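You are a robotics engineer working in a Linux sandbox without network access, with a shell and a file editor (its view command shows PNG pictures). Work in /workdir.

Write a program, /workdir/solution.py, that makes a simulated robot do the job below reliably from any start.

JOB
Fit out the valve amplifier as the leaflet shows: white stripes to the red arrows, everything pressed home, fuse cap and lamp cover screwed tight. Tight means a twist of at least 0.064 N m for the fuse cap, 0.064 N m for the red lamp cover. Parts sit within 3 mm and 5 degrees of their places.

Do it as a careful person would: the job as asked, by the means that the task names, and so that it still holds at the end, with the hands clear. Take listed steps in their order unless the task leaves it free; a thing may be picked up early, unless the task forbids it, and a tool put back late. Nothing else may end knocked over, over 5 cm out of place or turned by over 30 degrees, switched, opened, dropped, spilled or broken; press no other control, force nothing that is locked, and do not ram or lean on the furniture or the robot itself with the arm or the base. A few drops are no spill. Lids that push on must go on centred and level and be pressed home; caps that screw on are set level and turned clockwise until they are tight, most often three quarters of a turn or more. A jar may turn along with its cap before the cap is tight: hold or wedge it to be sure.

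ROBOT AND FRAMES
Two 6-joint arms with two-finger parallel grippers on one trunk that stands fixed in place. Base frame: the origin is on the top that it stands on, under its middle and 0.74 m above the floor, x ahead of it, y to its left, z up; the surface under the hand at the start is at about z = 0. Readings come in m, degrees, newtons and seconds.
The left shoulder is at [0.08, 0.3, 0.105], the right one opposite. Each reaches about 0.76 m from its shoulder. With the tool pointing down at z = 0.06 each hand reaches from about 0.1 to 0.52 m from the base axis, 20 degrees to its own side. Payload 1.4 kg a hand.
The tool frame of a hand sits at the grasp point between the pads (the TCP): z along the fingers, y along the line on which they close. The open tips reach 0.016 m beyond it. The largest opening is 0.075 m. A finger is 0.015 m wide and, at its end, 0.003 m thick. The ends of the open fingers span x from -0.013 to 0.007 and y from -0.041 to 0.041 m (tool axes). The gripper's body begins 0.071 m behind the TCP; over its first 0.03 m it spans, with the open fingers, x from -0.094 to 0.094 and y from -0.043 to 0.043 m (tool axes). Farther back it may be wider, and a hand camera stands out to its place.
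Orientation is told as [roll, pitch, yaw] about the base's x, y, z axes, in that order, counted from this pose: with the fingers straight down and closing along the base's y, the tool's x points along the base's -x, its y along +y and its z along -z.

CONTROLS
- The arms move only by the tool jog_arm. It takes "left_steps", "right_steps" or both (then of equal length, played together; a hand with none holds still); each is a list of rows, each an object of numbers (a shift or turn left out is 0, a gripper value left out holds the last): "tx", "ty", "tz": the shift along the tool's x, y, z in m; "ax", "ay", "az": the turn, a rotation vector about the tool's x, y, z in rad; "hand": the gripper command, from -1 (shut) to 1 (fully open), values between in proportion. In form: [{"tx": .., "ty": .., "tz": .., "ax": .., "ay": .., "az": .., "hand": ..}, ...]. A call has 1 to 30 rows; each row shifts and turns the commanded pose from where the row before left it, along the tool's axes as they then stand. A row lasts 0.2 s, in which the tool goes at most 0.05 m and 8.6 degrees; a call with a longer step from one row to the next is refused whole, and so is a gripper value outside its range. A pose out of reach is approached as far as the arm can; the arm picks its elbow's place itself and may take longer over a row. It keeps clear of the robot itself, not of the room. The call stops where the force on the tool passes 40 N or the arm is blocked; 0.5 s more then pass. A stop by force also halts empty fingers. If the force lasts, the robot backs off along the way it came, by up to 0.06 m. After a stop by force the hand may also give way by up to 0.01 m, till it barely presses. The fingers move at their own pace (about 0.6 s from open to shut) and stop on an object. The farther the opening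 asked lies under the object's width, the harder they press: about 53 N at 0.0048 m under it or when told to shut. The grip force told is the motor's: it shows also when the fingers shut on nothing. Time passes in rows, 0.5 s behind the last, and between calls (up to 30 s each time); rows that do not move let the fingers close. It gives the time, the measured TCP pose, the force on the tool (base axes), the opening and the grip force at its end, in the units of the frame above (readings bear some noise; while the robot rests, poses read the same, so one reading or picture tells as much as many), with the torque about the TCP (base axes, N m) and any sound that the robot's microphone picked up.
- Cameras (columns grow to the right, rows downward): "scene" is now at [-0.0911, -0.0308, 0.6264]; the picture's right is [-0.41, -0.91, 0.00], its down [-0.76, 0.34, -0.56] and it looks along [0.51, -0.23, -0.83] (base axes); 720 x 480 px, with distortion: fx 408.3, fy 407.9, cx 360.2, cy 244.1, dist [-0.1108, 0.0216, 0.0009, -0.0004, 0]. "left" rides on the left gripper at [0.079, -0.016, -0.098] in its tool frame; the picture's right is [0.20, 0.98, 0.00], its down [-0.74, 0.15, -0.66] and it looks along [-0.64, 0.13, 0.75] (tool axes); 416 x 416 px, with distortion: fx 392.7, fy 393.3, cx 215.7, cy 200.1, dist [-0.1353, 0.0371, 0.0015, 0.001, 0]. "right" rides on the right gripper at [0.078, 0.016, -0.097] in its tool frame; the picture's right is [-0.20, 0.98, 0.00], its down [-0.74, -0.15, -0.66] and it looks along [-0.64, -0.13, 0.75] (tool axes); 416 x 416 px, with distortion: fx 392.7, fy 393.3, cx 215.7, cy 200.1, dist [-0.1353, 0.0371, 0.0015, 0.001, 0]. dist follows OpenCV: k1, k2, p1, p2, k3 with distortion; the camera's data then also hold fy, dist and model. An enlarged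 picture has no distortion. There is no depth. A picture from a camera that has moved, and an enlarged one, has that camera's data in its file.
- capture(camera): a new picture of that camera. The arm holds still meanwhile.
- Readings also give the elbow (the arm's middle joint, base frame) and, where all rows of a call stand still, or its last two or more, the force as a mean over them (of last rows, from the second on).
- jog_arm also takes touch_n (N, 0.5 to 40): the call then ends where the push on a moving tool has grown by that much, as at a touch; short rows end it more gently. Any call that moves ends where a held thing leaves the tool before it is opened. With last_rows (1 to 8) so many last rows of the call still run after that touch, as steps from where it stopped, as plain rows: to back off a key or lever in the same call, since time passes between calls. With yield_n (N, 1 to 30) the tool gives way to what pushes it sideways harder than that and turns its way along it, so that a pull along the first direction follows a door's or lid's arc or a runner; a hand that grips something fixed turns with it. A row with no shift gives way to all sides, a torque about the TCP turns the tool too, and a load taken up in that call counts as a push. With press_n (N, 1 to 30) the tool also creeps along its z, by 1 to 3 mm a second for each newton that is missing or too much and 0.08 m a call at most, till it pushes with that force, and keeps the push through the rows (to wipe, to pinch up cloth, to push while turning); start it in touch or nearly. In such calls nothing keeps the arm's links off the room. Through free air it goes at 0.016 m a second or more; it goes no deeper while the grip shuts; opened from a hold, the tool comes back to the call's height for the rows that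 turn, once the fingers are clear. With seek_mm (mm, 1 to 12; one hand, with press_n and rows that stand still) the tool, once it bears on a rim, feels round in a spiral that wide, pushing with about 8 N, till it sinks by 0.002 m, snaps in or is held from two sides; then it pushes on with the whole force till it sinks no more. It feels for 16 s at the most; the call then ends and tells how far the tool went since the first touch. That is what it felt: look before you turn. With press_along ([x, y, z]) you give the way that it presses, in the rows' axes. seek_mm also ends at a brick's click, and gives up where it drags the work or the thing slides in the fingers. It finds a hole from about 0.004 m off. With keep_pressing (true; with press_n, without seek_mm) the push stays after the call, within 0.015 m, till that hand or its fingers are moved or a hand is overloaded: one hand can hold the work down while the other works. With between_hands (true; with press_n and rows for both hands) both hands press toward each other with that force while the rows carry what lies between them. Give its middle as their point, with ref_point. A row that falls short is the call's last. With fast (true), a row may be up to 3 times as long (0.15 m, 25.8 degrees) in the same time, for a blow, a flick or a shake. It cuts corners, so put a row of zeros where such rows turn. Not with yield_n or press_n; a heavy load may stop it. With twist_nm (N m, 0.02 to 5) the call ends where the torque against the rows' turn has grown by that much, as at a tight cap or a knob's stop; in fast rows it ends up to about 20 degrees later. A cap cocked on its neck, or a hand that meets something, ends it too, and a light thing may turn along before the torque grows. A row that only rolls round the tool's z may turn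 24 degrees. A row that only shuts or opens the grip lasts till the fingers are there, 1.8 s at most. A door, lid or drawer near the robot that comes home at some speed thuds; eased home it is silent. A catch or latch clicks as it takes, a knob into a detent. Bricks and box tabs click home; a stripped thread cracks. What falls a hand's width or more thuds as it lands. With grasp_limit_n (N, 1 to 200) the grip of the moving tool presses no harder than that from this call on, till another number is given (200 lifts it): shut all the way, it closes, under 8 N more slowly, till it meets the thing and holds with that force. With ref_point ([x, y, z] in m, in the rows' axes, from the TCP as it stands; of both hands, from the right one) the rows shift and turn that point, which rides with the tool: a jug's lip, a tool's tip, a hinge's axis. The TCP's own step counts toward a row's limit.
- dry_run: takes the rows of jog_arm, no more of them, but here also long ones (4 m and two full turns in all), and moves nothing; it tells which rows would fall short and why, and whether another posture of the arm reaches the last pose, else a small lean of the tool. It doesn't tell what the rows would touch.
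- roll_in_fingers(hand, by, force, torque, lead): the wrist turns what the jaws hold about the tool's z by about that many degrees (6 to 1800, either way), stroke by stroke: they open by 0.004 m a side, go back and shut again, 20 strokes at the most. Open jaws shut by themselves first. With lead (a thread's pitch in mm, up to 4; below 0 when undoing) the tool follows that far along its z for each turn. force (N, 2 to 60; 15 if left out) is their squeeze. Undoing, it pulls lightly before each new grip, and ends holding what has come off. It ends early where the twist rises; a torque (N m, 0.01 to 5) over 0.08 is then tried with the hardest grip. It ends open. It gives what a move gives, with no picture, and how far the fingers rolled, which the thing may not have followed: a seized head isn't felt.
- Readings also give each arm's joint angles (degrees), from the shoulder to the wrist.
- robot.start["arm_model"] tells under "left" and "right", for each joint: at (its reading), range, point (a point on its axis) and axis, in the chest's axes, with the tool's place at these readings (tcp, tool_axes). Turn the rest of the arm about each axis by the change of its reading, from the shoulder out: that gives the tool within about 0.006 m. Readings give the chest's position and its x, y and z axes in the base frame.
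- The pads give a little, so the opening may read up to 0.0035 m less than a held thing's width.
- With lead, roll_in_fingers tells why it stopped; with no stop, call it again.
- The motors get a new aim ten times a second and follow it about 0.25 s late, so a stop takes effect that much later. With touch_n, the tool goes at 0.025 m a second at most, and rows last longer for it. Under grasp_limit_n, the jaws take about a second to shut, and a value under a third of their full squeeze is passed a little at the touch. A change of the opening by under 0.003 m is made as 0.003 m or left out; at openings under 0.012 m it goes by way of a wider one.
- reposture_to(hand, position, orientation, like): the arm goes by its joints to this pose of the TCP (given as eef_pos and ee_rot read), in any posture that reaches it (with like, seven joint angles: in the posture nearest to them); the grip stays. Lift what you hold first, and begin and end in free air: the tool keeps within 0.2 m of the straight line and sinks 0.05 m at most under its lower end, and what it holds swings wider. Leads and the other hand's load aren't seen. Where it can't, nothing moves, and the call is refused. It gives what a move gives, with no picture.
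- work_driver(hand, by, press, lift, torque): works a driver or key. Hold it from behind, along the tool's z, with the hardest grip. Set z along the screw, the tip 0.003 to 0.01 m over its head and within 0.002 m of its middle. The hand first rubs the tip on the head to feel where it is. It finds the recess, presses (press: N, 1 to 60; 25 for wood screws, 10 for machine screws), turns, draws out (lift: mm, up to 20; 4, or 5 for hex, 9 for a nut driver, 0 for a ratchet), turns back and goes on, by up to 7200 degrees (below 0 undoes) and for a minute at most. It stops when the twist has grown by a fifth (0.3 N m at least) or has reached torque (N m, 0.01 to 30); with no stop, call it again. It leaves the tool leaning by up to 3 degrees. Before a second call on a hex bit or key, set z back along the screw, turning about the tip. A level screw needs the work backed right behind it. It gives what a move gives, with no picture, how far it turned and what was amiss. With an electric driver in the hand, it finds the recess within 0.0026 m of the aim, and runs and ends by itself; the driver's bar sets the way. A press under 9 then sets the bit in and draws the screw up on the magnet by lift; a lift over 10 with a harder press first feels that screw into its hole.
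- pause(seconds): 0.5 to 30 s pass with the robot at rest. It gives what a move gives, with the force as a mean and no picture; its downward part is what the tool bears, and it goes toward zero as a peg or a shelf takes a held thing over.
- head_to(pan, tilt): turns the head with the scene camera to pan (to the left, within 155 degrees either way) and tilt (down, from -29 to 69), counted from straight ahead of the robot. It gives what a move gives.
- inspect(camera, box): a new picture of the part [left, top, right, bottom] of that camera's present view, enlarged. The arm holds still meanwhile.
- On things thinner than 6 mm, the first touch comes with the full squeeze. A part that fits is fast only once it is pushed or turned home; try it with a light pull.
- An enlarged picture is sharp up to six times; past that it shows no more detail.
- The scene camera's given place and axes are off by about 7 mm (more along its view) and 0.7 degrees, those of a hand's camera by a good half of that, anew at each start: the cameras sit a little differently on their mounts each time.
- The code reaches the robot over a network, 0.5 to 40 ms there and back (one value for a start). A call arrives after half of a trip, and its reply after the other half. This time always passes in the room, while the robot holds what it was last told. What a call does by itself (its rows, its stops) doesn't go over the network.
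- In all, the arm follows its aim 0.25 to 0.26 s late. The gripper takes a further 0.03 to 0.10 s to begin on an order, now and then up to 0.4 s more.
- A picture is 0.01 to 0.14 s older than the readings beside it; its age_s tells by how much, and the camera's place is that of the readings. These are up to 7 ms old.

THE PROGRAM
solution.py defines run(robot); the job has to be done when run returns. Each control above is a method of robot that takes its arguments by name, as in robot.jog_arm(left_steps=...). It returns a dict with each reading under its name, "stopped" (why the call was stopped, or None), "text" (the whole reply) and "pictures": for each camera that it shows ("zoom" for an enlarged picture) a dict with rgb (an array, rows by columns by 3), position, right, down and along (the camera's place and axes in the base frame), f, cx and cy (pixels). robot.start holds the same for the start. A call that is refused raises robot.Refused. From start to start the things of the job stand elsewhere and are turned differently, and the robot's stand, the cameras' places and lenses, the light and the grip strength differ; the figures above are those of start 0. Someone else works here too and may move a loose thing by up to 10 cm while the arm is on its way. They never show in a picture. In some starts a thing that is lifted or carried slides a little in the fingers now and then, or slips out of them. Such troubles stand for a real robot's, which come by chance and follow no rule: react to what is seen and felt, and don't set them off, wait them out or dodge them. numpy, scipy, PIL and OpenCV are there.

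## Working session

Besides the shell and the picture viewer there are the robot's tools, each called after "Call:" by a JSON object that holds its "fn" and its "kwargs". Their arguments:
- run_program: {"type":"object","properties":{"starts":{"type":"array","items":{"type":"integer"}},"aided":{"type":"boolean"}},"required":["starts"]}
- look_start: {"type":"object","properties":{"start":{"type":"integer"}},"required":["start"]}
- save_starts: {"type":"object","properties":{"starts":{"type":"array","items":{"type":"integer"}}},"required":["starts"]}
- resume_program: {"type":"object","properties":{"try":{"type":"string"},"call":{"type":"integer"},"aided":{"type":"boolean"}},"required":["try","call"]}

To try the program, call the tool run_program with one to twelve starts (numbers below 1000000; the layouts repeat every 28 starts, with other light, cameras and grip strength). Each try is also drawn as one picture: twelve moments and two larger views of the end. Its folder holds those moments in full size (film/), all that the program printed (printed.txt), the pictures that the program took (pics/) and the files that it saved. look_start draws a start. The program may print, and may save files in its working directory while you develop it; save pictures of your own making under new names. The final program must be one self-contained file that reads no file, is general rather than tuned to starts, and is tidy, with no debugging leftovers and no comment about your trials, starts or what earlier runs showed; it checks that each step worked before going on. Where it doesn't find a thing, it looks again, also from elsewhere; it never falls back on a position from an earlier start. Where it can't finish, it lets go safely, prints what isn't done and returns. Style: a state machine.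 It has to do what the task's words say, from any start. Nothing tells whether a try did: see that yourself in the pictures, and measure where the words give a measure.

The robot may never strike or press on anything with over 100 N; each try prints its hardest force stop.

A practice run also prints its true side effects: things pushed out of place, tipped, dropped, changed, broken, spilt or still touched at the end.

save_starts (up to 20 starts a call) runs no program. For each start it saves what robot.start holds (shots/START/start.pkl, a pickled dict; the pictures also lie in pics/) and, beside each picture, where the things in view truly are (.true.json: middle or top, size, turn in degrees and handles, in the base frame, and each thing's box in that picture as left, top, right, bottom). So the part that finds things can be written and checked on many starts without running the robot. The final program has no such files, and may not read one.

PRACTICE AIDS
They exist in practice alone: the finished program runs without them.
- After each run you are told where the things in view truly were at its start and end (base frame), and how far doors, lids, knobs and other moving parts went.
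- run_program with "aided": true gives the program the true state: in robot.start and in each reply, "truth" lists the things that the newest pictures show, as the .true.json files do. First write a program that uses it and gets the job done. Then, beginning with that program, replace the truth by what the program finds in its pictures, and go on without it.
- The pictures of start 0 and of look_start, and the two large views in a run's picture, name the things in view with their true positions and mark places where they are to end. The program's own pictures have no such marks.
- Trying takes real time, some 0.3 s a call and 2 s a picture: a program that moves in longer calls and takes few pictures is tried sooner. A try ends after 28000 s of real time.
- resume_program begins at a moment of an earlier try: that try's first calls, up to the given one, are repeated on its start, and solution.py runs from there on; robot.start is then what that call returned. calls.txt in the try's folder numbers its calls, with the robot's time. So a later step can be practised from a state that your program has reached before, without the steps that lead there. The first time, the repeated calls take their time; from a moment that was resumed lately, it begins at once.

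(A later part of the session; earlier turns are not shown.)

```bash
cd /workdir; ls; wc -l src/*; cat src/90_job.py
```

```text
bak
build.sh
dev
mont.py
pics
runs
shots
solution.py
src
start0
   203 src/10_geometry.py
   360 src/20_calibration.py
   241 src/30_rig.py
   249 src/40_space.py
   371 src/50_parts.py
   405 src/60_vision.py
   221 src/65_edges.py
   377 src/70_plan.py
   353 src/80_eyes.py
   330 src/85_hands.py
   342 src/90_job.py
  3452 total


# ----------------------------------------------------------------------------
# The job
# ----------------------------------------------------------------------------

MOST_SETBACKS, MOST_SETBACKS_OF_SEAT, MOST_LEGS = 60, 12, 110
MOST_STRIPE_ERROR = 4 * DEG


class State(enum.Enum):
    """Each state is worked by the job's method of that name, which returns the next state."""

    PREPARE = "prepare"
    CHECK_CHASSIS = "check_chassis"
    SURVEY = "survey"
    SEARCH = "search"
    CHOOSE = "choose"
    APPROACH = "approach"
    GRASP = "grasp"
    CARRY = "carry"
    SET_DOWN = "set_down"
    INSERT = "insert"
    CONFIRM = "confirm"
    LOOK_AGAIN = "look_again"
    PRESS = "press"
    SCREW = "screw"
    RECOVER = "recover"
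    FINISH = "finish"
    DONE = "done"


class Job:
    def __init__(self, robot):
        self.rig, self.seats = Rig(robot), leaflet_seats()
        self.bench = self.arms = self.eyes = self.hands = None
        self.seat = self.part = self.plan = self.pick = self.place = self.frame = self.goal = None
        self.may_seat = self.calibrated = False
        self.failed_in = self.trouble = self.lost = None
        self.setbacks = self.setbacks_when_checked = self.legs = self.rack_tries = self.seat_tries = 0

    def run(self):
        state = State.PREPARE
        while state is not State.DONE:
            try:
                state = getattr(self, state.value)()
            except Trouble as trouble:
                print(f"{state.value}: {trouble}")
                self.setbacks, self.trouble = self.setbacks + 1, trouble
                if state is not State.RECOVER:
                    self.failed_in = state
                state = State.RECOVER if self.setbacks < MOST_SETBACKS else State.FINISH

    def future_solids(self, seats):
        return [solid for seat in seats if not seat.done for solid in Part(seat.kind, seat.frame(self.bench.chassis)).solids()]

    def plan_for(self, part, seat):
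        return Plan(self.rig.calibration, self.bench, part, [seat], self.future_solids(self.seats))

    # Getting to know the bench

    def prepare(self):
        rig = self.rig
        place = find_chassis(rig.lenses["scene"])
        for y in (0.0, -0.3, 0.3):
            place = place or find_chassis(rig.turn_head(np.array([0.35, y, 0.0])))
        if place is None:
            print("The chassis is nowhere to be seen.")
            return State.FINISH
        rig.calibration.place_chassis(*place)
        self.bench = Bench(rig.calibration.chassis)
        self.arms = Arms(rig, self.bench)
        self.eyes = Eyes(rig, self.bench, self.arms)
        self.hands = Hands(rig, self.bench, self.arms, self.eyes)
        self.arms.park_both()
        self.eyes.calibrate()
        self.calibrated = True
        return State.SURVEY

    def check_chassis(self):
        self.setbacks_when_checked = self.setbacks
        self.arms.park_both()
        self.eyes.check_chassis()
        return State.CHOOSE

    def survey(self):
        self.check_chassis()
        self.eyes.survey()
        return State.SEARCH

    def search(self):
        """Looks for missing parts. One that was lost at its seat and shows nowhere may be cocked there, and will be felt for."""
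        if any(self.bench.missing(seat.kind) for seat in self.seats if not seat.done) and self.eyes.search():
            return State.SEARCH
        if self.lost and self.bench.missing(self.lost.kind):
            self.bench.parts.append(self.lost)
            self.lost.seat.redone = True
        self.lost = None
        return State.CHOOSE

    # Choosing what to do next

    def choose(self):
        open_seats = [seat for seat in self.seats if not seat.done]
        due = [seat for seat in open_seats if seat.step == open_seats[0].step and seat.setbacks < MOST_SETBACKS_OF_SEAT]
        if not due or self.legs > MOST_LEGS:
            return State.FINISH
        if self.setbacks >= self.setbacks_when_checked + 2:
            return State.CHECK_CHASSIS
        self.seat = min(due, key=lambda seat: (self.bench.part_in(seat) is None, seat.setbacks // 2))
        self.part = self.bench.part_in(self.seat)
        if self.part and self.part.fitted:
            return State.PRESS if self.seat.snaps else State.SCREW
        for part in self.bench.loose():
            if part.sure and not part.safe and self.gets_shut_in(part) and self.move_aside(part):
                return State.APPROACH
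        parts = [self.part] if self.part else [part for part in self.bench.loose(self.seat.kind) if not part.seat]
        choices = []
        for part in parts:
            plan = self.plan_for(part, self.seat)
            pick = plan.pick(True, self.rig)
            if pick and pick.cost < HOPELESS:
                choices.append((pick.cost + part.setbacks + 5 * (not part.sure), plan, pick))
        if not any(part.sure for part in parts) and (not choices or self.seat.setbacks % 4 == 2):
            self.seat.setbacks += 3
            return State.SURVEY
        if choices:
            _, self.plan, self.pick = min(choices, key=lambda choice: choice[0])
            self.part, self.may_seat = self.plan.part, True
            return State.APPROACH
        for thing in (self.seat, *parts):
            thing.setbacks += 1
        near = [(min(np.linalg.norm(other.middle - part.middle) for part in parts), other) for other in self.bench.loose()]
        for distance, other in sorted(near, key=lambda entry: entry[0]):
            if 0 < distance < 0.12 and self.move_aside(other):
                return State.APPROACH
        return State.CHOOSE

    def gets_shut_in(self, part):
        """Whether the parts that are fitted before this one would leave no good hold on it; it is asked only once."""
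        own = [seat for seat in self.seats if seat.kind is part.kind and not seat.done]
        part.safe = True
        if not own:
            return False
        before = self.future_solids([seat for seat in self.seats if seat.step <= own[0].step and own != [seat]])
        if gaps(before, part.middle[None] + 0.05 * UP, 0.09, floor=False) > 0.05:
            return False
        ways = Reaches(self.rig.calibration, self.bench.obstacles([part]) + before, part, [rest_of(part)[0]], grasps_of(part.kind), 0.3)
        return ways.cost.min(initial=np.inf) > 1.1

    def move_aside(self, part):
        """Plans to bring a part to a good rest before its turn; returns whether that can be done."""
        self.plan = self.plan_for(part, min((seat for seat in self.seats if seat.kind is part.kind), key=lambda seat: seat.done))
        self.part, self.may_seat = part, False
        self.pick = self.plan.pick(False, self.rig)
        return self.pick is not None and self.pick.cost < HOPELESS

    # One leg of a part's way

    def approach(self):
        """Looks at the part from just short of the hold, until the best hold is the one that the hand is at."""
        rig, arms, part = self.rig, self.arms, self.part
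        self.legs += 1
        for looks in range(1, 8):
            self.goal = self.pick.side, joints_for(self.pick.side, self.pick.tool)
            hovers = part.examined and (part.oriented or part.kind is not SHIELD)
            if not hovers:
                self.eyes.examine(part)
                part.setbacks += part.kind is SHIELD and not part.oriented
            else:
                hover = shifted(self.pick.tool, self.pick.way)
                arms.travel(self.pick.side, joints_for(self.pick.side, hover), self.pick.opening)
                self.eyes.check(part)
            self.pick = self.plan.pick(self.may_seat, rig, max(looks - 1, 1))
            if self.pick is None:
                raise Trouble(f"there is no hold on the {part.kind.name}")
            step = step_between(rig.tool(arms.side), shifted(self.pick.tool, self.pick.way))
            if hovers and self.pick.side == arms.side and np.linalg.norm(step[:3]) < 0.02 and np.linalg.norm(step[3:]) < 20 * DEG:
                return State.GRASP
        raise Trouble(f"no hold on the {part.kind.name} stays good")

    def grasp(self):
        self.hands.take(self.part, self.pick)
        self.hands.lift(self.part.depth)
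        self.eyes.look_in_hand()
        self.rack_tries, self.seat_tries = 2, (2 * self.part.stripe_seen if self.part.kind.stripe else 3) * self.may_seat
        return State.CARRY

    def carry(self):
        arms = self.arms
        puts = self.plan.puts(arms.side, self.pick.opening, arms.grip, self.seat_tries > 0, self.rack_tries > 0)
        for self.place, self.frame in itertools.islice(puts, 12):
            self.goal = arms.side, joints_for(arms.side, self.frame @ inverse(arms.grip))
            for tool in self.hands.lookouts(self.place, self.frame):
                if arms.can_reach(joints_for(arms.side, tool)):
                    if isinstance(self.place, Hole):
                        self.eyes.look_at_rack(self.goal[1])
                        self.hands.make_sure_of_hold()
                    arms.travel(arms.side, joints_for(arms.side, tool))
                    return State.SET_DOWN if isinstance(self.place, Rest) else State.INSERT
        self.hands.put_back(self.pick)
        raise Trouble(f"there is no place for the {self.part.kind.name} as it was held")

    def set_down(self):
        self.hands.put_down(self.place, self.frame)
        return State.CHOOSE

    def insert(self):
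        self.hands.insert(self.seat, self.frame)
        return State.CONFIRM

    # Making a part fast in its seat

    def confirm(self):
        """Sees whether the part sits as it should. One that is still to be pressed home will also be felt for."""
        self.goal, seen = None, self.eyes.find_seated(self.part)
        return self.accept(seen) if seen or self.seat.snaps or self.seat.redone else State.LOOK_AGAIN

    def look_again(self):
        self.eyes.view(self.part)
        seen = self.eyes.find_seated(self.part)
        if seen is None:
            raise Mistaken(f"the {self.part.kind.name} does not show in its seat")
        return self.accept(seen)

    def accept(self, seen):
        """Leaves the part in its seat, unless it shows with its stripe off the arrow."""
        part, seat = self.part, self.seat
        if seen and seen.stripe_seen and not seat.redone:
            if abs(heading((inverse(seat.frame(self.bench.chassis)) @ seen.frame)[:3, 0])) > MOST_STRIPE_ERROR:
                part.frame, part.fitted, seat.redone = along_axis(UP, part.frame[:3, 3], seen.frame[:3, 0]), False, True
                raise Trouble(f"the stripe of the {part.kind.name} is off the arrow")
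        part.fitted, seat.done = True, self.rig.latches() > 0 if seat.snaps else part.kind not in SCREWED
        return State.CHOOSE

    def hover_at(self, pick):
        """Brings the hand to just short of a hold on the seated part; returns how far that shows from where it was expected."""
        part = self.part
        if pick is None:
            raise Trouble(f"there is no room to make the {part.kind.name} fast")
        part.shunned.append((pick.side, joints_for(pick.side, pick.tool)))
        self.arms.travel(pick.side, joints_for(pick.side, shifted(pick.tool, pick.way)), pick.opening)
        seen = self.eyes.find_seated(part)
        shift = (seen.middle - part.middle) * (1, 1, 0) if seen else 0 * UP
        pick.tool = shifted(pick.tool, shift)
        return shift

    def press(self):
        pick = pressing_hold(self.rig.calibration, self.bench, self.part)
        self.hover_at(pick)
        self.hands.press_on_top(self.part, pick)
        if self.rig.latches() < 1:
            self.part.fitted = False
            raise Trouble(f"the {self.part.kind.name} does not snap home")
        return State.CONFIRM

    def screw(self):
        pick, arc = turning_hold(self.rig.calibration, self.bench, self.part)
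        shift = self.hover_at(pick)
        self.hands.screw_tight(self.part, pick, shifted(arc, shift))
        self.seat.done = True
        return State.CHOOSE

    # When something has not worked

    def recover(self):
        hands, part = self.hands, self.part
        for side in SIDES:
            self.rig.relax(side)
        if not self.calibrated:
            return State.PREPARE if self.setbacks < 3 else State.FINISH
        if self.failed_in in (State.CHECK_CHASSIS, State.SURVEY, State.SEARCH, State.CHOOSE):
            return State.CHOOSE
        if self.goal:
            part.shunned.append(self.goal)
        part.setbacks += 1
        self.seat.setbacks += self.may_seat or part.seat is self.seat
        self.goal = None
        if hands.holds() and self.failed_in is not State.GRASP:
            return self.carry_on()
        if hands.holds():
            if isinstance(self.trouble, Mistaken):
                part.handled = part.oriented = False
            hands.put_back(self.pick)
            part.examined = False
            return State.SEARCH
        state = self.account_for(part)
        if self.failed_in not in (State.APPROACH, State.CONFIRM, State.LOOK_AGAIN):
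            self.rig.set_fingers(self.arms.side, max(hands.opening, self.rig.width(self.arms.side)))
            hands.back_off(part)
        return state

    def account_for(self, part):
        """Settles what has become of the part, which is not in the hand after a setback; returns the next state."""
        seat, slipped = self.seat, self.arms.held is not None
        stuck, missed = isinstance(self.trouble, Stuck), isinstance(self.trouble, Mistaken) and part.seat is seat
        if slipped:
            self.arms.follow()
            self.arms.held = None
        home = shifted(seat.frame(self.bench.chassis), -seat.drop * UP)
        at_seat = part.kind is seat.kind and np.linalg.norm((part.frame - home)[:2, 3]) < 0.01
        state = State.SEARCH
        if stuck and at_seat and self.failed_in is State.GRASP:
            part.fitted, seat.done = True, part.kind not in SCREWED
        elif at_seat and (slipped or stuck or missed and part.fitted):
            part.seat, part.frame, part.fitted, state = seat, home, False, State.LOOK_AGAIN
        elif (slipped or missed) and part in self.bench.parts:
            self.eyes.give_up(part)
            self.lost = part if self.failed_in is State.LOOK_AGAIN else None
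        part.examined = part.seat is not None
        return state

    def carry_on(self):
        """Takes the held part off the place where it has failed, to try there anew or somewhere else."""
        failed_in, self.failed_in = self.failed_in, State.CARRY
        if failed_in in (State.SET_DOWN, State.INSERT):
            self.rack_tries -= failed_in is State.SET_DOWN
            self.seat_tries -= failed_in is State.INSERT
            self.hands.lift(max(self.frame[2, 3] + self.place.lift - self.hands.foot()[2], 0.002))
            if failed_in is State.INSERT and self.part.kind is SHIELD and self.rig.latches() < 0:
                self.rig.heard, self.seat_tries = "", 0
                next(seat for seat in self.seats if seat.place == self.seat.place).done = False
        return State.CARRY

    def finish(self):
        try:
            if self.hands and self.hands.holds():
                self.seat_tries = self.rack_tries = 0
                self.carry()
                self.set_down()
            if self.arms:
                self.arms.park_both()
        except Trouble as trouble:
            print(f"finish: {trouble}")
        for seat in self.seats:
            if not seat.done:
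                print(f"Not done: step {seat.step}, a {seat.kind.name}.")
        return State.DONE


def run(robot):
    Job(robot).run()
```

```bash
cd /workdir; cat src/85_hands.py
```

```text
# ----------------------------------------------------------------------------
# Taking parts, putting them down and fitting them
# ----------------------------------------------------------------------------

SCREWING_SQUEEZE, TIGHT_TWIST, THREAD_ANGLE = 40.0, 0.17, 3.1 * 360 * DEG
LIGHT_PUSH, PUSHES_IN_HAND, PUSHES_ON_TOP = 2.0, (9, 18, 23), (18, 25, 30, 34)
TRIES_ASIDE = (0.0, 0.0, 0.6, -0.6, 0.0)


class Hands:
    """The work of the hand that holds a part."""

    def __init__(self, rig, bench, arms, eyes):
        self.rig, self.bench, self.arms, self.eyes = rig, bench, arms, eyes
        self.opening, self.width = FULL_OPENING, 0.0

    def settle_at(self, tool):
        """Glides to a pose; where the arm comes to rest too far off it, it draws back a little and comes again, better aimed."""
        rig, side, aside = self.rig, self.arms.side, 0 * UP
        lead, back = rig.lead_toward(side, tool), 0.008 * unit(rig.tool(side)[:3, 3] - tool[:3, 3])
        rig.glide(side, tool, 0.06, lead)
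        for _ in range(3):
            miss = rig.tool(side)[:3, 3] - tool[:3, 3]
            aside = np.clip(aside - miss / 2, -0.004, 0.004)
            joints = joints_for(side, shifted(tool, aside + np.outer((1, 1, 0.4, 0), back)))
            if np.linalg.norm(miss) < 0.002 or np.isnan(joints).any():
                return
            rig.jog(side, joints + np.outer((0, 0, 1, 1), lead))

    def ease_to(self, tool):
        self.rig.glide(self.arms.side, tool, 0.04, self.rig.lead_toward(self.arms.side, tool))

    def come_to(self, pick):
        """Brings the open hand from just short of a hold into it."""
        rig, side = self.rig, pick.side
        self.opening = pick.opening
        if abs(rig.aim[side] - pick.opening) > 0.002:
            rig.set_fingers(side, pick.opening)
        rig.glide(side, shifted(pick.tool, 0.7 * pick.way))
        self.settle_at(pick.tool)

    def take(self, part, pick):
        rig, arms, side = self.rig, self.arms, pick.side
        self.come_to(pick)
        rig.set_fingers(side, 0.0)
        grip, height = pinched(part.kind, inverse(rig.tool(side)) @ part.frame)
        self.width = rig.width(side)
        narrowest = 2 * part.kind.radius_at(height + np.array([-0.006, 0.006])).min() - 0.0037
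        if not max(narrowest, 0.6 * part.kind.radius) < self.width < pick.opening - 0.003:
            raise Mistaken(f"the fingers did not close on the {part.kind.name}")
        arms.held, arms.grip, part.handled, rig.heard = part, grip, True, ""

    def holds(self):
        return self.arms.held is not None and self.rig.width(self.arms.side) > 0.6 * self.width

    def make_sure_of_hold(self):
        if not self.holds():
            raise Trouble(f"the {self.arms.held.kind.name} has slipped out of the fingers")

    def foot(self):
        return apply(self.rig.tool(self.arms.side), self.arms.grip[:3, 3])

    def push(self, force):
        return self.rig.push(self.arms.side, self.arms.grip[:3, 3], force)

    def lift(self, straight):
        """Draws the part straight up by so much, or else takes the best way into the clear; it is let go if it is stuck."""
        rig, side, part, start = self.rig, self.arms.side, self.arms.held, self.foot()[2]
        tool = rig.tool(side)
        way = straight * UP if straight else way_off(rig.calibration, self.arms.router(side, self.width), tool, HOVER)[0]
        rig.glide(side, shifted(tool, way), 0.06)
        if self.foot()[2] < start + straight - 0.012 and self.push(-PUSHES_IN_HAND[-1]) < start + 0.006:
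            self.arms.follow()
            self.let_go()
            raise Stuck(f"the {part.kind.name} is stuck")
        self.arms.follow()
        self.make_sure_of_hold()
        part.seat = None

    def let_go(self):
        rig, arms, part = self.rig, self.arms, self.arms.held
        rig.ease(arms.side)
        rig.set_fingers(arms.side, self.opening)
        arms.held = None
        self.back_off(part)

    def back_off(self, part):
        rig, side = self.rig, self.arms.side
        tool = rig.tool(side)
        way, _ = way_from(rig.calibration, self.bench, part, side, self.opening, tool)
        rig.glide(side, shifted(tool, way))

    def put_back(self, pick):
        """Returns what the hand holds to where it was taken."""
        if np.linalg.norm(self.rig.tool(pick.side)[:3, 3] - pick.tool[:3, 3]) > 0.05:
            self.arms.travel(pick.side, joints_for(pick.side, shifted(pick.tool, pick.way)))
        self.ease_to(pick.tool)
        self.arms.follow()
        self.let_go()

    def lookouts(self, place, frame):
        """Tool poses from which to aim at a place: right over it, or first drawn back if the part would hide it."""
        arms, calibration = self.arms, self.rig.calibration
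        over = shifted(frame, place.lift * UP) @ inverse(arms.grip)
        if isinstance(place, (Hole, Seat)) and over[2, 0] > 0.45:
            tools = shifted(over, np.array([[0.0], [0.02]]) * UP - (0.026 + arms.held.kind.radius) * unit(over[:3, 0] * (1, 1, 0)))
            yield from tools[room_for(calibration, arms.router(arms.side, self.width), tools) > 0.005][:1]
        yield over

    def aim(self, place, frame, level=None):
        """Looks at the held part and its place; returns the pose in which it is to end there."""
        bench, part, foot = self.bench, self.arms.held, frame[:3, 3]
        self.make_sure_of_hold()
        if isinstance(place, Rest):
            sight = self.eyes.look_in_hand(level=level)
            if isinstance(place, Hole):
                self.eyes.find_rack(sight, 0.002 if level is None else 0.004)
                self.arms.follow()
                foot = bench.hole_near(foot)
        else:
            post = np.array([*foot[:2], DECK_Z])
            sight = self.eyes.look_in_hand(post + 0.01 * np.vstack([circle(4), 2.5 * UP]), level)
            if place.holder:
                foot = foot + self.eyes.find_holder(sight, place.holder, post) - post
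        keyed = isinstance(place, Seat) and part.kind.stripe
        return along_axis(frame[:3, 2], foot, (frame if keyed else part.frame)[:3, 0])

    def line_up(self, place, frame):
        """Moves the part until it shows right over its place; returns the pose in which it is to end."""
        rig, arms = self.rig, self.arms
        for _ in range(3):
            frame = self.aim(place, frame)
            column = shifted(frame @ inverse(arms.grip), np.linspace(place.lift, 0, 4)[:, None] * UP)
            step = step_between(rig.tool(arms.side), column[0])
            room = room_for(rig.calibration, empty_hand(arms.side, self.width, self.bench.obstacles([arms.held])), column)
            if room.min() < -0.0015 or np.linalg.norm(step[3:]) > 30 * DEG:
                raise Trouble(f"the {arms.held.kind.name} sits too differently in the fingers")
            if np.linalg.norm(step[:3]) < 0.005 and np.linalg.norm(step[3:]) < 5 * DEG:
                break
            rig.glide(arms.side, column[0], lead=rig.lead_toward(arms.side, column[0]))
        return frame

    def tool_at(self, frame, height):
        """The tool's pose with the part over its own, and its foot so high."""
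        return shifted(frame, (height - frame[2, 3]) * UP) @ inverse(self.arms.grip)

    def lower_in(self, place, frame):
        """Lowers the part past each ledge from a hover just over it, stirring it where it is held up; returns whether it is down.

        What goes over something is always stirred on the last ledge, as that is too low to be told by the height alone.
        """
        rig, arms = self.rig, self.arms
        for ledge, floor in zip(place.ledges, [*np.add(place.ledges[1:], 0.004), frame[2, 3]]):
            descent = Descent(rig, arms.side, arms.grip[:3, 3], self.tool_at(frame, ledge + 0.004))
            descent.hover_at(descent.target, place.play / 2)
            height, past = descent.feel_down(ledge, floor), max(ledge - 0.005, floor + 0.002)
            for anyway in (ledge == place.ledges[-1] < place.rim, False):
                if (anyway or height > past) and not rig.latches():
                    height = self.stir(frame, height, 0.001 + 3 * place.play)
            if height > past or rig.latches():
                return rig.latches() != 0
        return True

    def stir(self, frame, height, radius):
        """Draws the foot to and fro through its place in ever new directions, under a light push; returns how high it then is."""
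        side, foot, middle = self.arms.side, self.arms.grip[:3, 3], self.tool_at(frame, height)
        ways = np.repeat(circle(16)[7 * np.arange(9) % 16], 3, axis=0) * np.resize([0.4, 1, 1], 27)[:, None]
        self.rig.jog(side, [bent(side, joints_for(side, shifted(middle, radius * way)), foot, LIGHT_PUSH * (0.5 * way - 1.5 * UP))
                            for way in [*ways, 0 * UP]])
        return self.push(4 * LIGHT_PUSH)

    def slanted(self, place, frame, way, tilt, along, height):
        """The tool's pose with the part leaning by a share of the slant, and its foot so far along a way and so high."""
        turn = Rotation.from_rotvec(tilt * np.copysign(place.slant, place.slide) * np.cross(UP, way)).as_matrix()
        return pose(turn @ frame[:3, :3], np.append(frame[:2, 3], height) + along * way) @ inverse(self.arms.grip)

    def slides(self, place, frame):
        """The ways along which the arm has room to slide the part in; best are those in the arm's own plane."""
        arms, reach = self.arms, abs(place.slide)
        across = link_frames(arms.side, joints_for(arms.side, self.tool_at(frame, place.rim)))[0][:3, 1]
        router = empty_hand(arms.side, self.width, self.bench.obstacles([arms.held]))
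        for line in (np.cross(UP, across), across) if reach else ():
            ways = [way for way in (line, -line) if room_for(self.rig.calibration, router, np.array(
                [self.slanted(place, frame, way, 1, along, place.rim + up) for along, up in ((-reach, 0.015), (reach / 2, -0.003))])).min() > 0.002]
            if ways:
                return ways
        return []

    def slide_in(self, place, frame, way):
        """Draws the leaning part over the rim until its edge catches in the hole, and rights it; returns whether it is in."""
        rig, side, foot, reach = self.rig, self.arms.side, self.arms.grip[:3, 3], abs(place.slide)

        def posture(tilt, along, height, force=0 * UP):
            return bent(side, joints_for(side, self.slanted(place, frame, way, tilt, along * reach, height)), foot, force)

        top = place.rim + 0.003 + 1.5 * reach * np.sin(place.slant)
        rig.jog(side, [posture(0, 0, top + 0.003), posture(0.5, -0.5, top + 0.005)])
        descent = Descent(rig, side, foot, self.slanted(place, frame, way, 1, -reach, top))
        descent.hover_at(descent.target, reach / 3)
        rig.jog(side, descent.lead + [posture(1, -1, (top + place.rim) / 2), posture(1, -1, place.rim - 0.001),
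                                      posture(1, -1, place.rim - 0.001, -LIGHT_PUSH / 2 * UP)])
        touch = min(self.foot()[2], place.rim + 0.002) - 0.001
        drawing = [posture(1, 1.4 * share - 1, touch, LIGHT_PUSH * (share * way - UP)) for share in (0.25, 0.5, 0.75, 1)]
        righting = [posture(tilt, 0.4, touch - 0.002 * (1 - tilt), LIGHT_PUSH * (way - UP)) for tilt in (0.8, 0.6, 0.4, 0.2, 0, 0)]
        rig.jog(side, descent.lead * (1, 0, 0, 0, 1, 1) + (drawing + righting))
        height = self.push(2 * LIGHT_PUSH)
        if height > max(touch - 0.0028, place.rim - 0.005):
            return False
        rig.glide(side, shifted(rig.tool(side), min(frame[2, 3] - height - 0.001, -0.002) * UP), 0.025)
        return self.foot()[2] < max(touch - 0.0055, frame[2, 3] + 0.003)

    def touch_rim(self, place, frame):
        """Sets the part down on the rim beside the hole, to learn how high its foot is; returns whether it has met the rim."""
        rig, side = self.rig, self.arms.side
        beside_hole = shifted(frame, 2 * place.slide * unit(rig.tool(side)[:3, 1] * (1, 1, 0)))
        descent = Descent(rig, side, self.arms.grip[:3, 3], self.tool_at(beside_hole, place.rim + 0.008))
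        descent.hover_at(descent.target, 0.001)
        return descent.feel_down(place.rim, place.rim - 0.011) > place.rim - 0.008

    def feed_in(self, place, frame):
        """Gets the part into its place in light touches, with a new look after each miss; returns its pose there."""
        self.rig.heard = ""
        for attempt, aside in enumerate(TRIES_ASIDE):
            ways = self.slides(place, frame)
            if ways:
                way = ways[attempt % len(ways)]
                is_down = self.slide_in(place, shifted(frame, aside * place.slide * np.cross(UP, ways[0])), way)
            else:
                is_down = self.lower_in(place, frame)
            if is_down and (isinstance(place, Hole) or np.linalg.norm((self.foot() - frame[:3, 3])[:2]) < 0.007):
                return frame
            on_rim = self.foot()[2] > place.rim - 0.004
            if not on_rim and ways:
                self.lift(place.rim + 0.012 - self.foot()[2])
                on_rim = self.touch_rim(place, frame)
            if not on_rim:
                self.lift(place.rim + 0.012 - self.foot()[2])
            frame = self.aim(place, frame, place.rim if on_rim else None)
        raise Trouble(f"the {self.arms.held.kind.name} does not go in")

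    def put_down(self, rest, frame):
        arms, part = self.arms, self.arms.held
        if isinstance(rest, Hole):
            frame = self.feed_in(rest, self.line_up(rest, frame))
        else:
            try:
                frame = self.line_up(rest, frame)
            except Mistaken:
                part.handled = part.oriented = False
            self.ease_to(shifted(frame, -0.0015 * UP) @ inverse(arms.grip))
        self.make_sure_of_hold()
        arms.follow()
        part.move_to(frame[:3, 3], frame[:3, 2])
        part.examined = part.handled and frame[2, 2] > 0.99
        self.let_go()

    def press_home(self, seat):
        """Pushes the part till it snaps in, as hard as fingers and wrist allow; or lightly to its level, if it does not snap."""
        rig, arms = self.rig, self.arms
        if seat.snaps:
            for force in np.unique(np.minimum(PUSHES_IN_HAND, rig.most_push(arms.side, arms.grip[:3, 3]))):
                if not rig.latches():
                    self.push(force)
            if rig.latches() < 0:
                raise Trouble(f"the {seat.kind.name} has loosened what is under it")
        elif not any(self.foot()[2] < seat.level + 0.002 or self.push(force) < seat.level + 0.003 for force in (5, 10)):
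            raise Trouble(f"the {seat.kind.name} does not go home")

    def insert(self, seat, frame):
        part = self.arms.held
        frame = self.line_up(seat, frame)
        if part.kind.stripe and not part.stripe_seen:
            raise Trouble(f"the stripe of the {part.kind.name} does not show")
        frame = self.feed_in(seat, frame)
        part.seat = seat
        self.press_home(seat)
        part.frame = frame
        self.let_go()
        part.frame = shifted(frame, -seat.drop * UP)

    def press_on_top(self, part, pick):
        """Pushes a part that is in its seat with the fingertips, ever harder, till it snaps."""
        rig, side, tips = self.rig, pick.side, TIP_Z * UP
        rig.heard, self.opening, above = "", pick.opening, shifted(pick.tool, 0.006 * UP)
        rig.glide(side, shifted(above, 0.007 * UP))
        descent = Descent(rig, side, tips, above)
        descent.hover_at(above, 0.001)
        descent.sink(0.009)
        is_there = rig.push(side, tips, 9) > part.point(part.kind.length)[2] - 0.007
        for force in PUSHES_ON_TOP:
            if is_there and rig.latches() < 1:
                rig.push(side, tips, force)
        rig.ease(side)
        rig.glide(side, shifted(rig.tool(side), 0.008 * UP))
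        self.back_off(part)
        if not is_there:
            raise Mistaken(f"no {part.kind.name} is under the fingertips")

    def twist_after(self, side, postures):
        """Turns what the fingers hold; returns the torque that this takes, which is endless where they skid round it."""
        try:
            self.rig.jog(side, postures, fast=True)
        except Trouble:
            if "left the tool" in str(self.rig.reply["stopped"]):
                return np.inf
            raise
        return self.rig.twist(side)

    def screw_tight(self, part, pick, arc):
        """Turns a cap clockwise in strokes along an arc of tool poses, till its thread is used up and it is tight twice running.

        The twist that counts as tight is the one asked for and the friction of the wrist on top.
        """
        rig, side = self.rig, pick.side
        ahead, back = joints_for(side, shifted(arc, -0.003 * UP)), joints_for(side, arc)
        self.come_to(pick)
        turned, twists, stretches = 0.0, [], np.array_split(np.arange(len(arc))[::-2][::-1], 1 + len(arc) // 12)
        while turned < 2 * THREAD_ANGLE:
            rig.set_fingers(side, 0.0, SCREWING_SQUEEZE)
            if rig.width(side) < 0.0135:
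                raise Mistaken(f"no {part.kind.name} is between the fingers")
            twists.append(max([self.twist_after(side, ahead[rows]) for rows in stretches]))
            turned += (len(arc) - 1) * ARC_STEP
            rig.set_fingers(side, pick.opening)
            if turned > THREAD_ANGLE and min(twists[-2:]) > TIGHT_TWIST:
                return self.back_off(part)
            rig.jog(side, np.concatenate([back[::-3], back[[0, 0]]]), fast=True)
        raise Trouble(f"the {part.kind.name} does not get tight")
```

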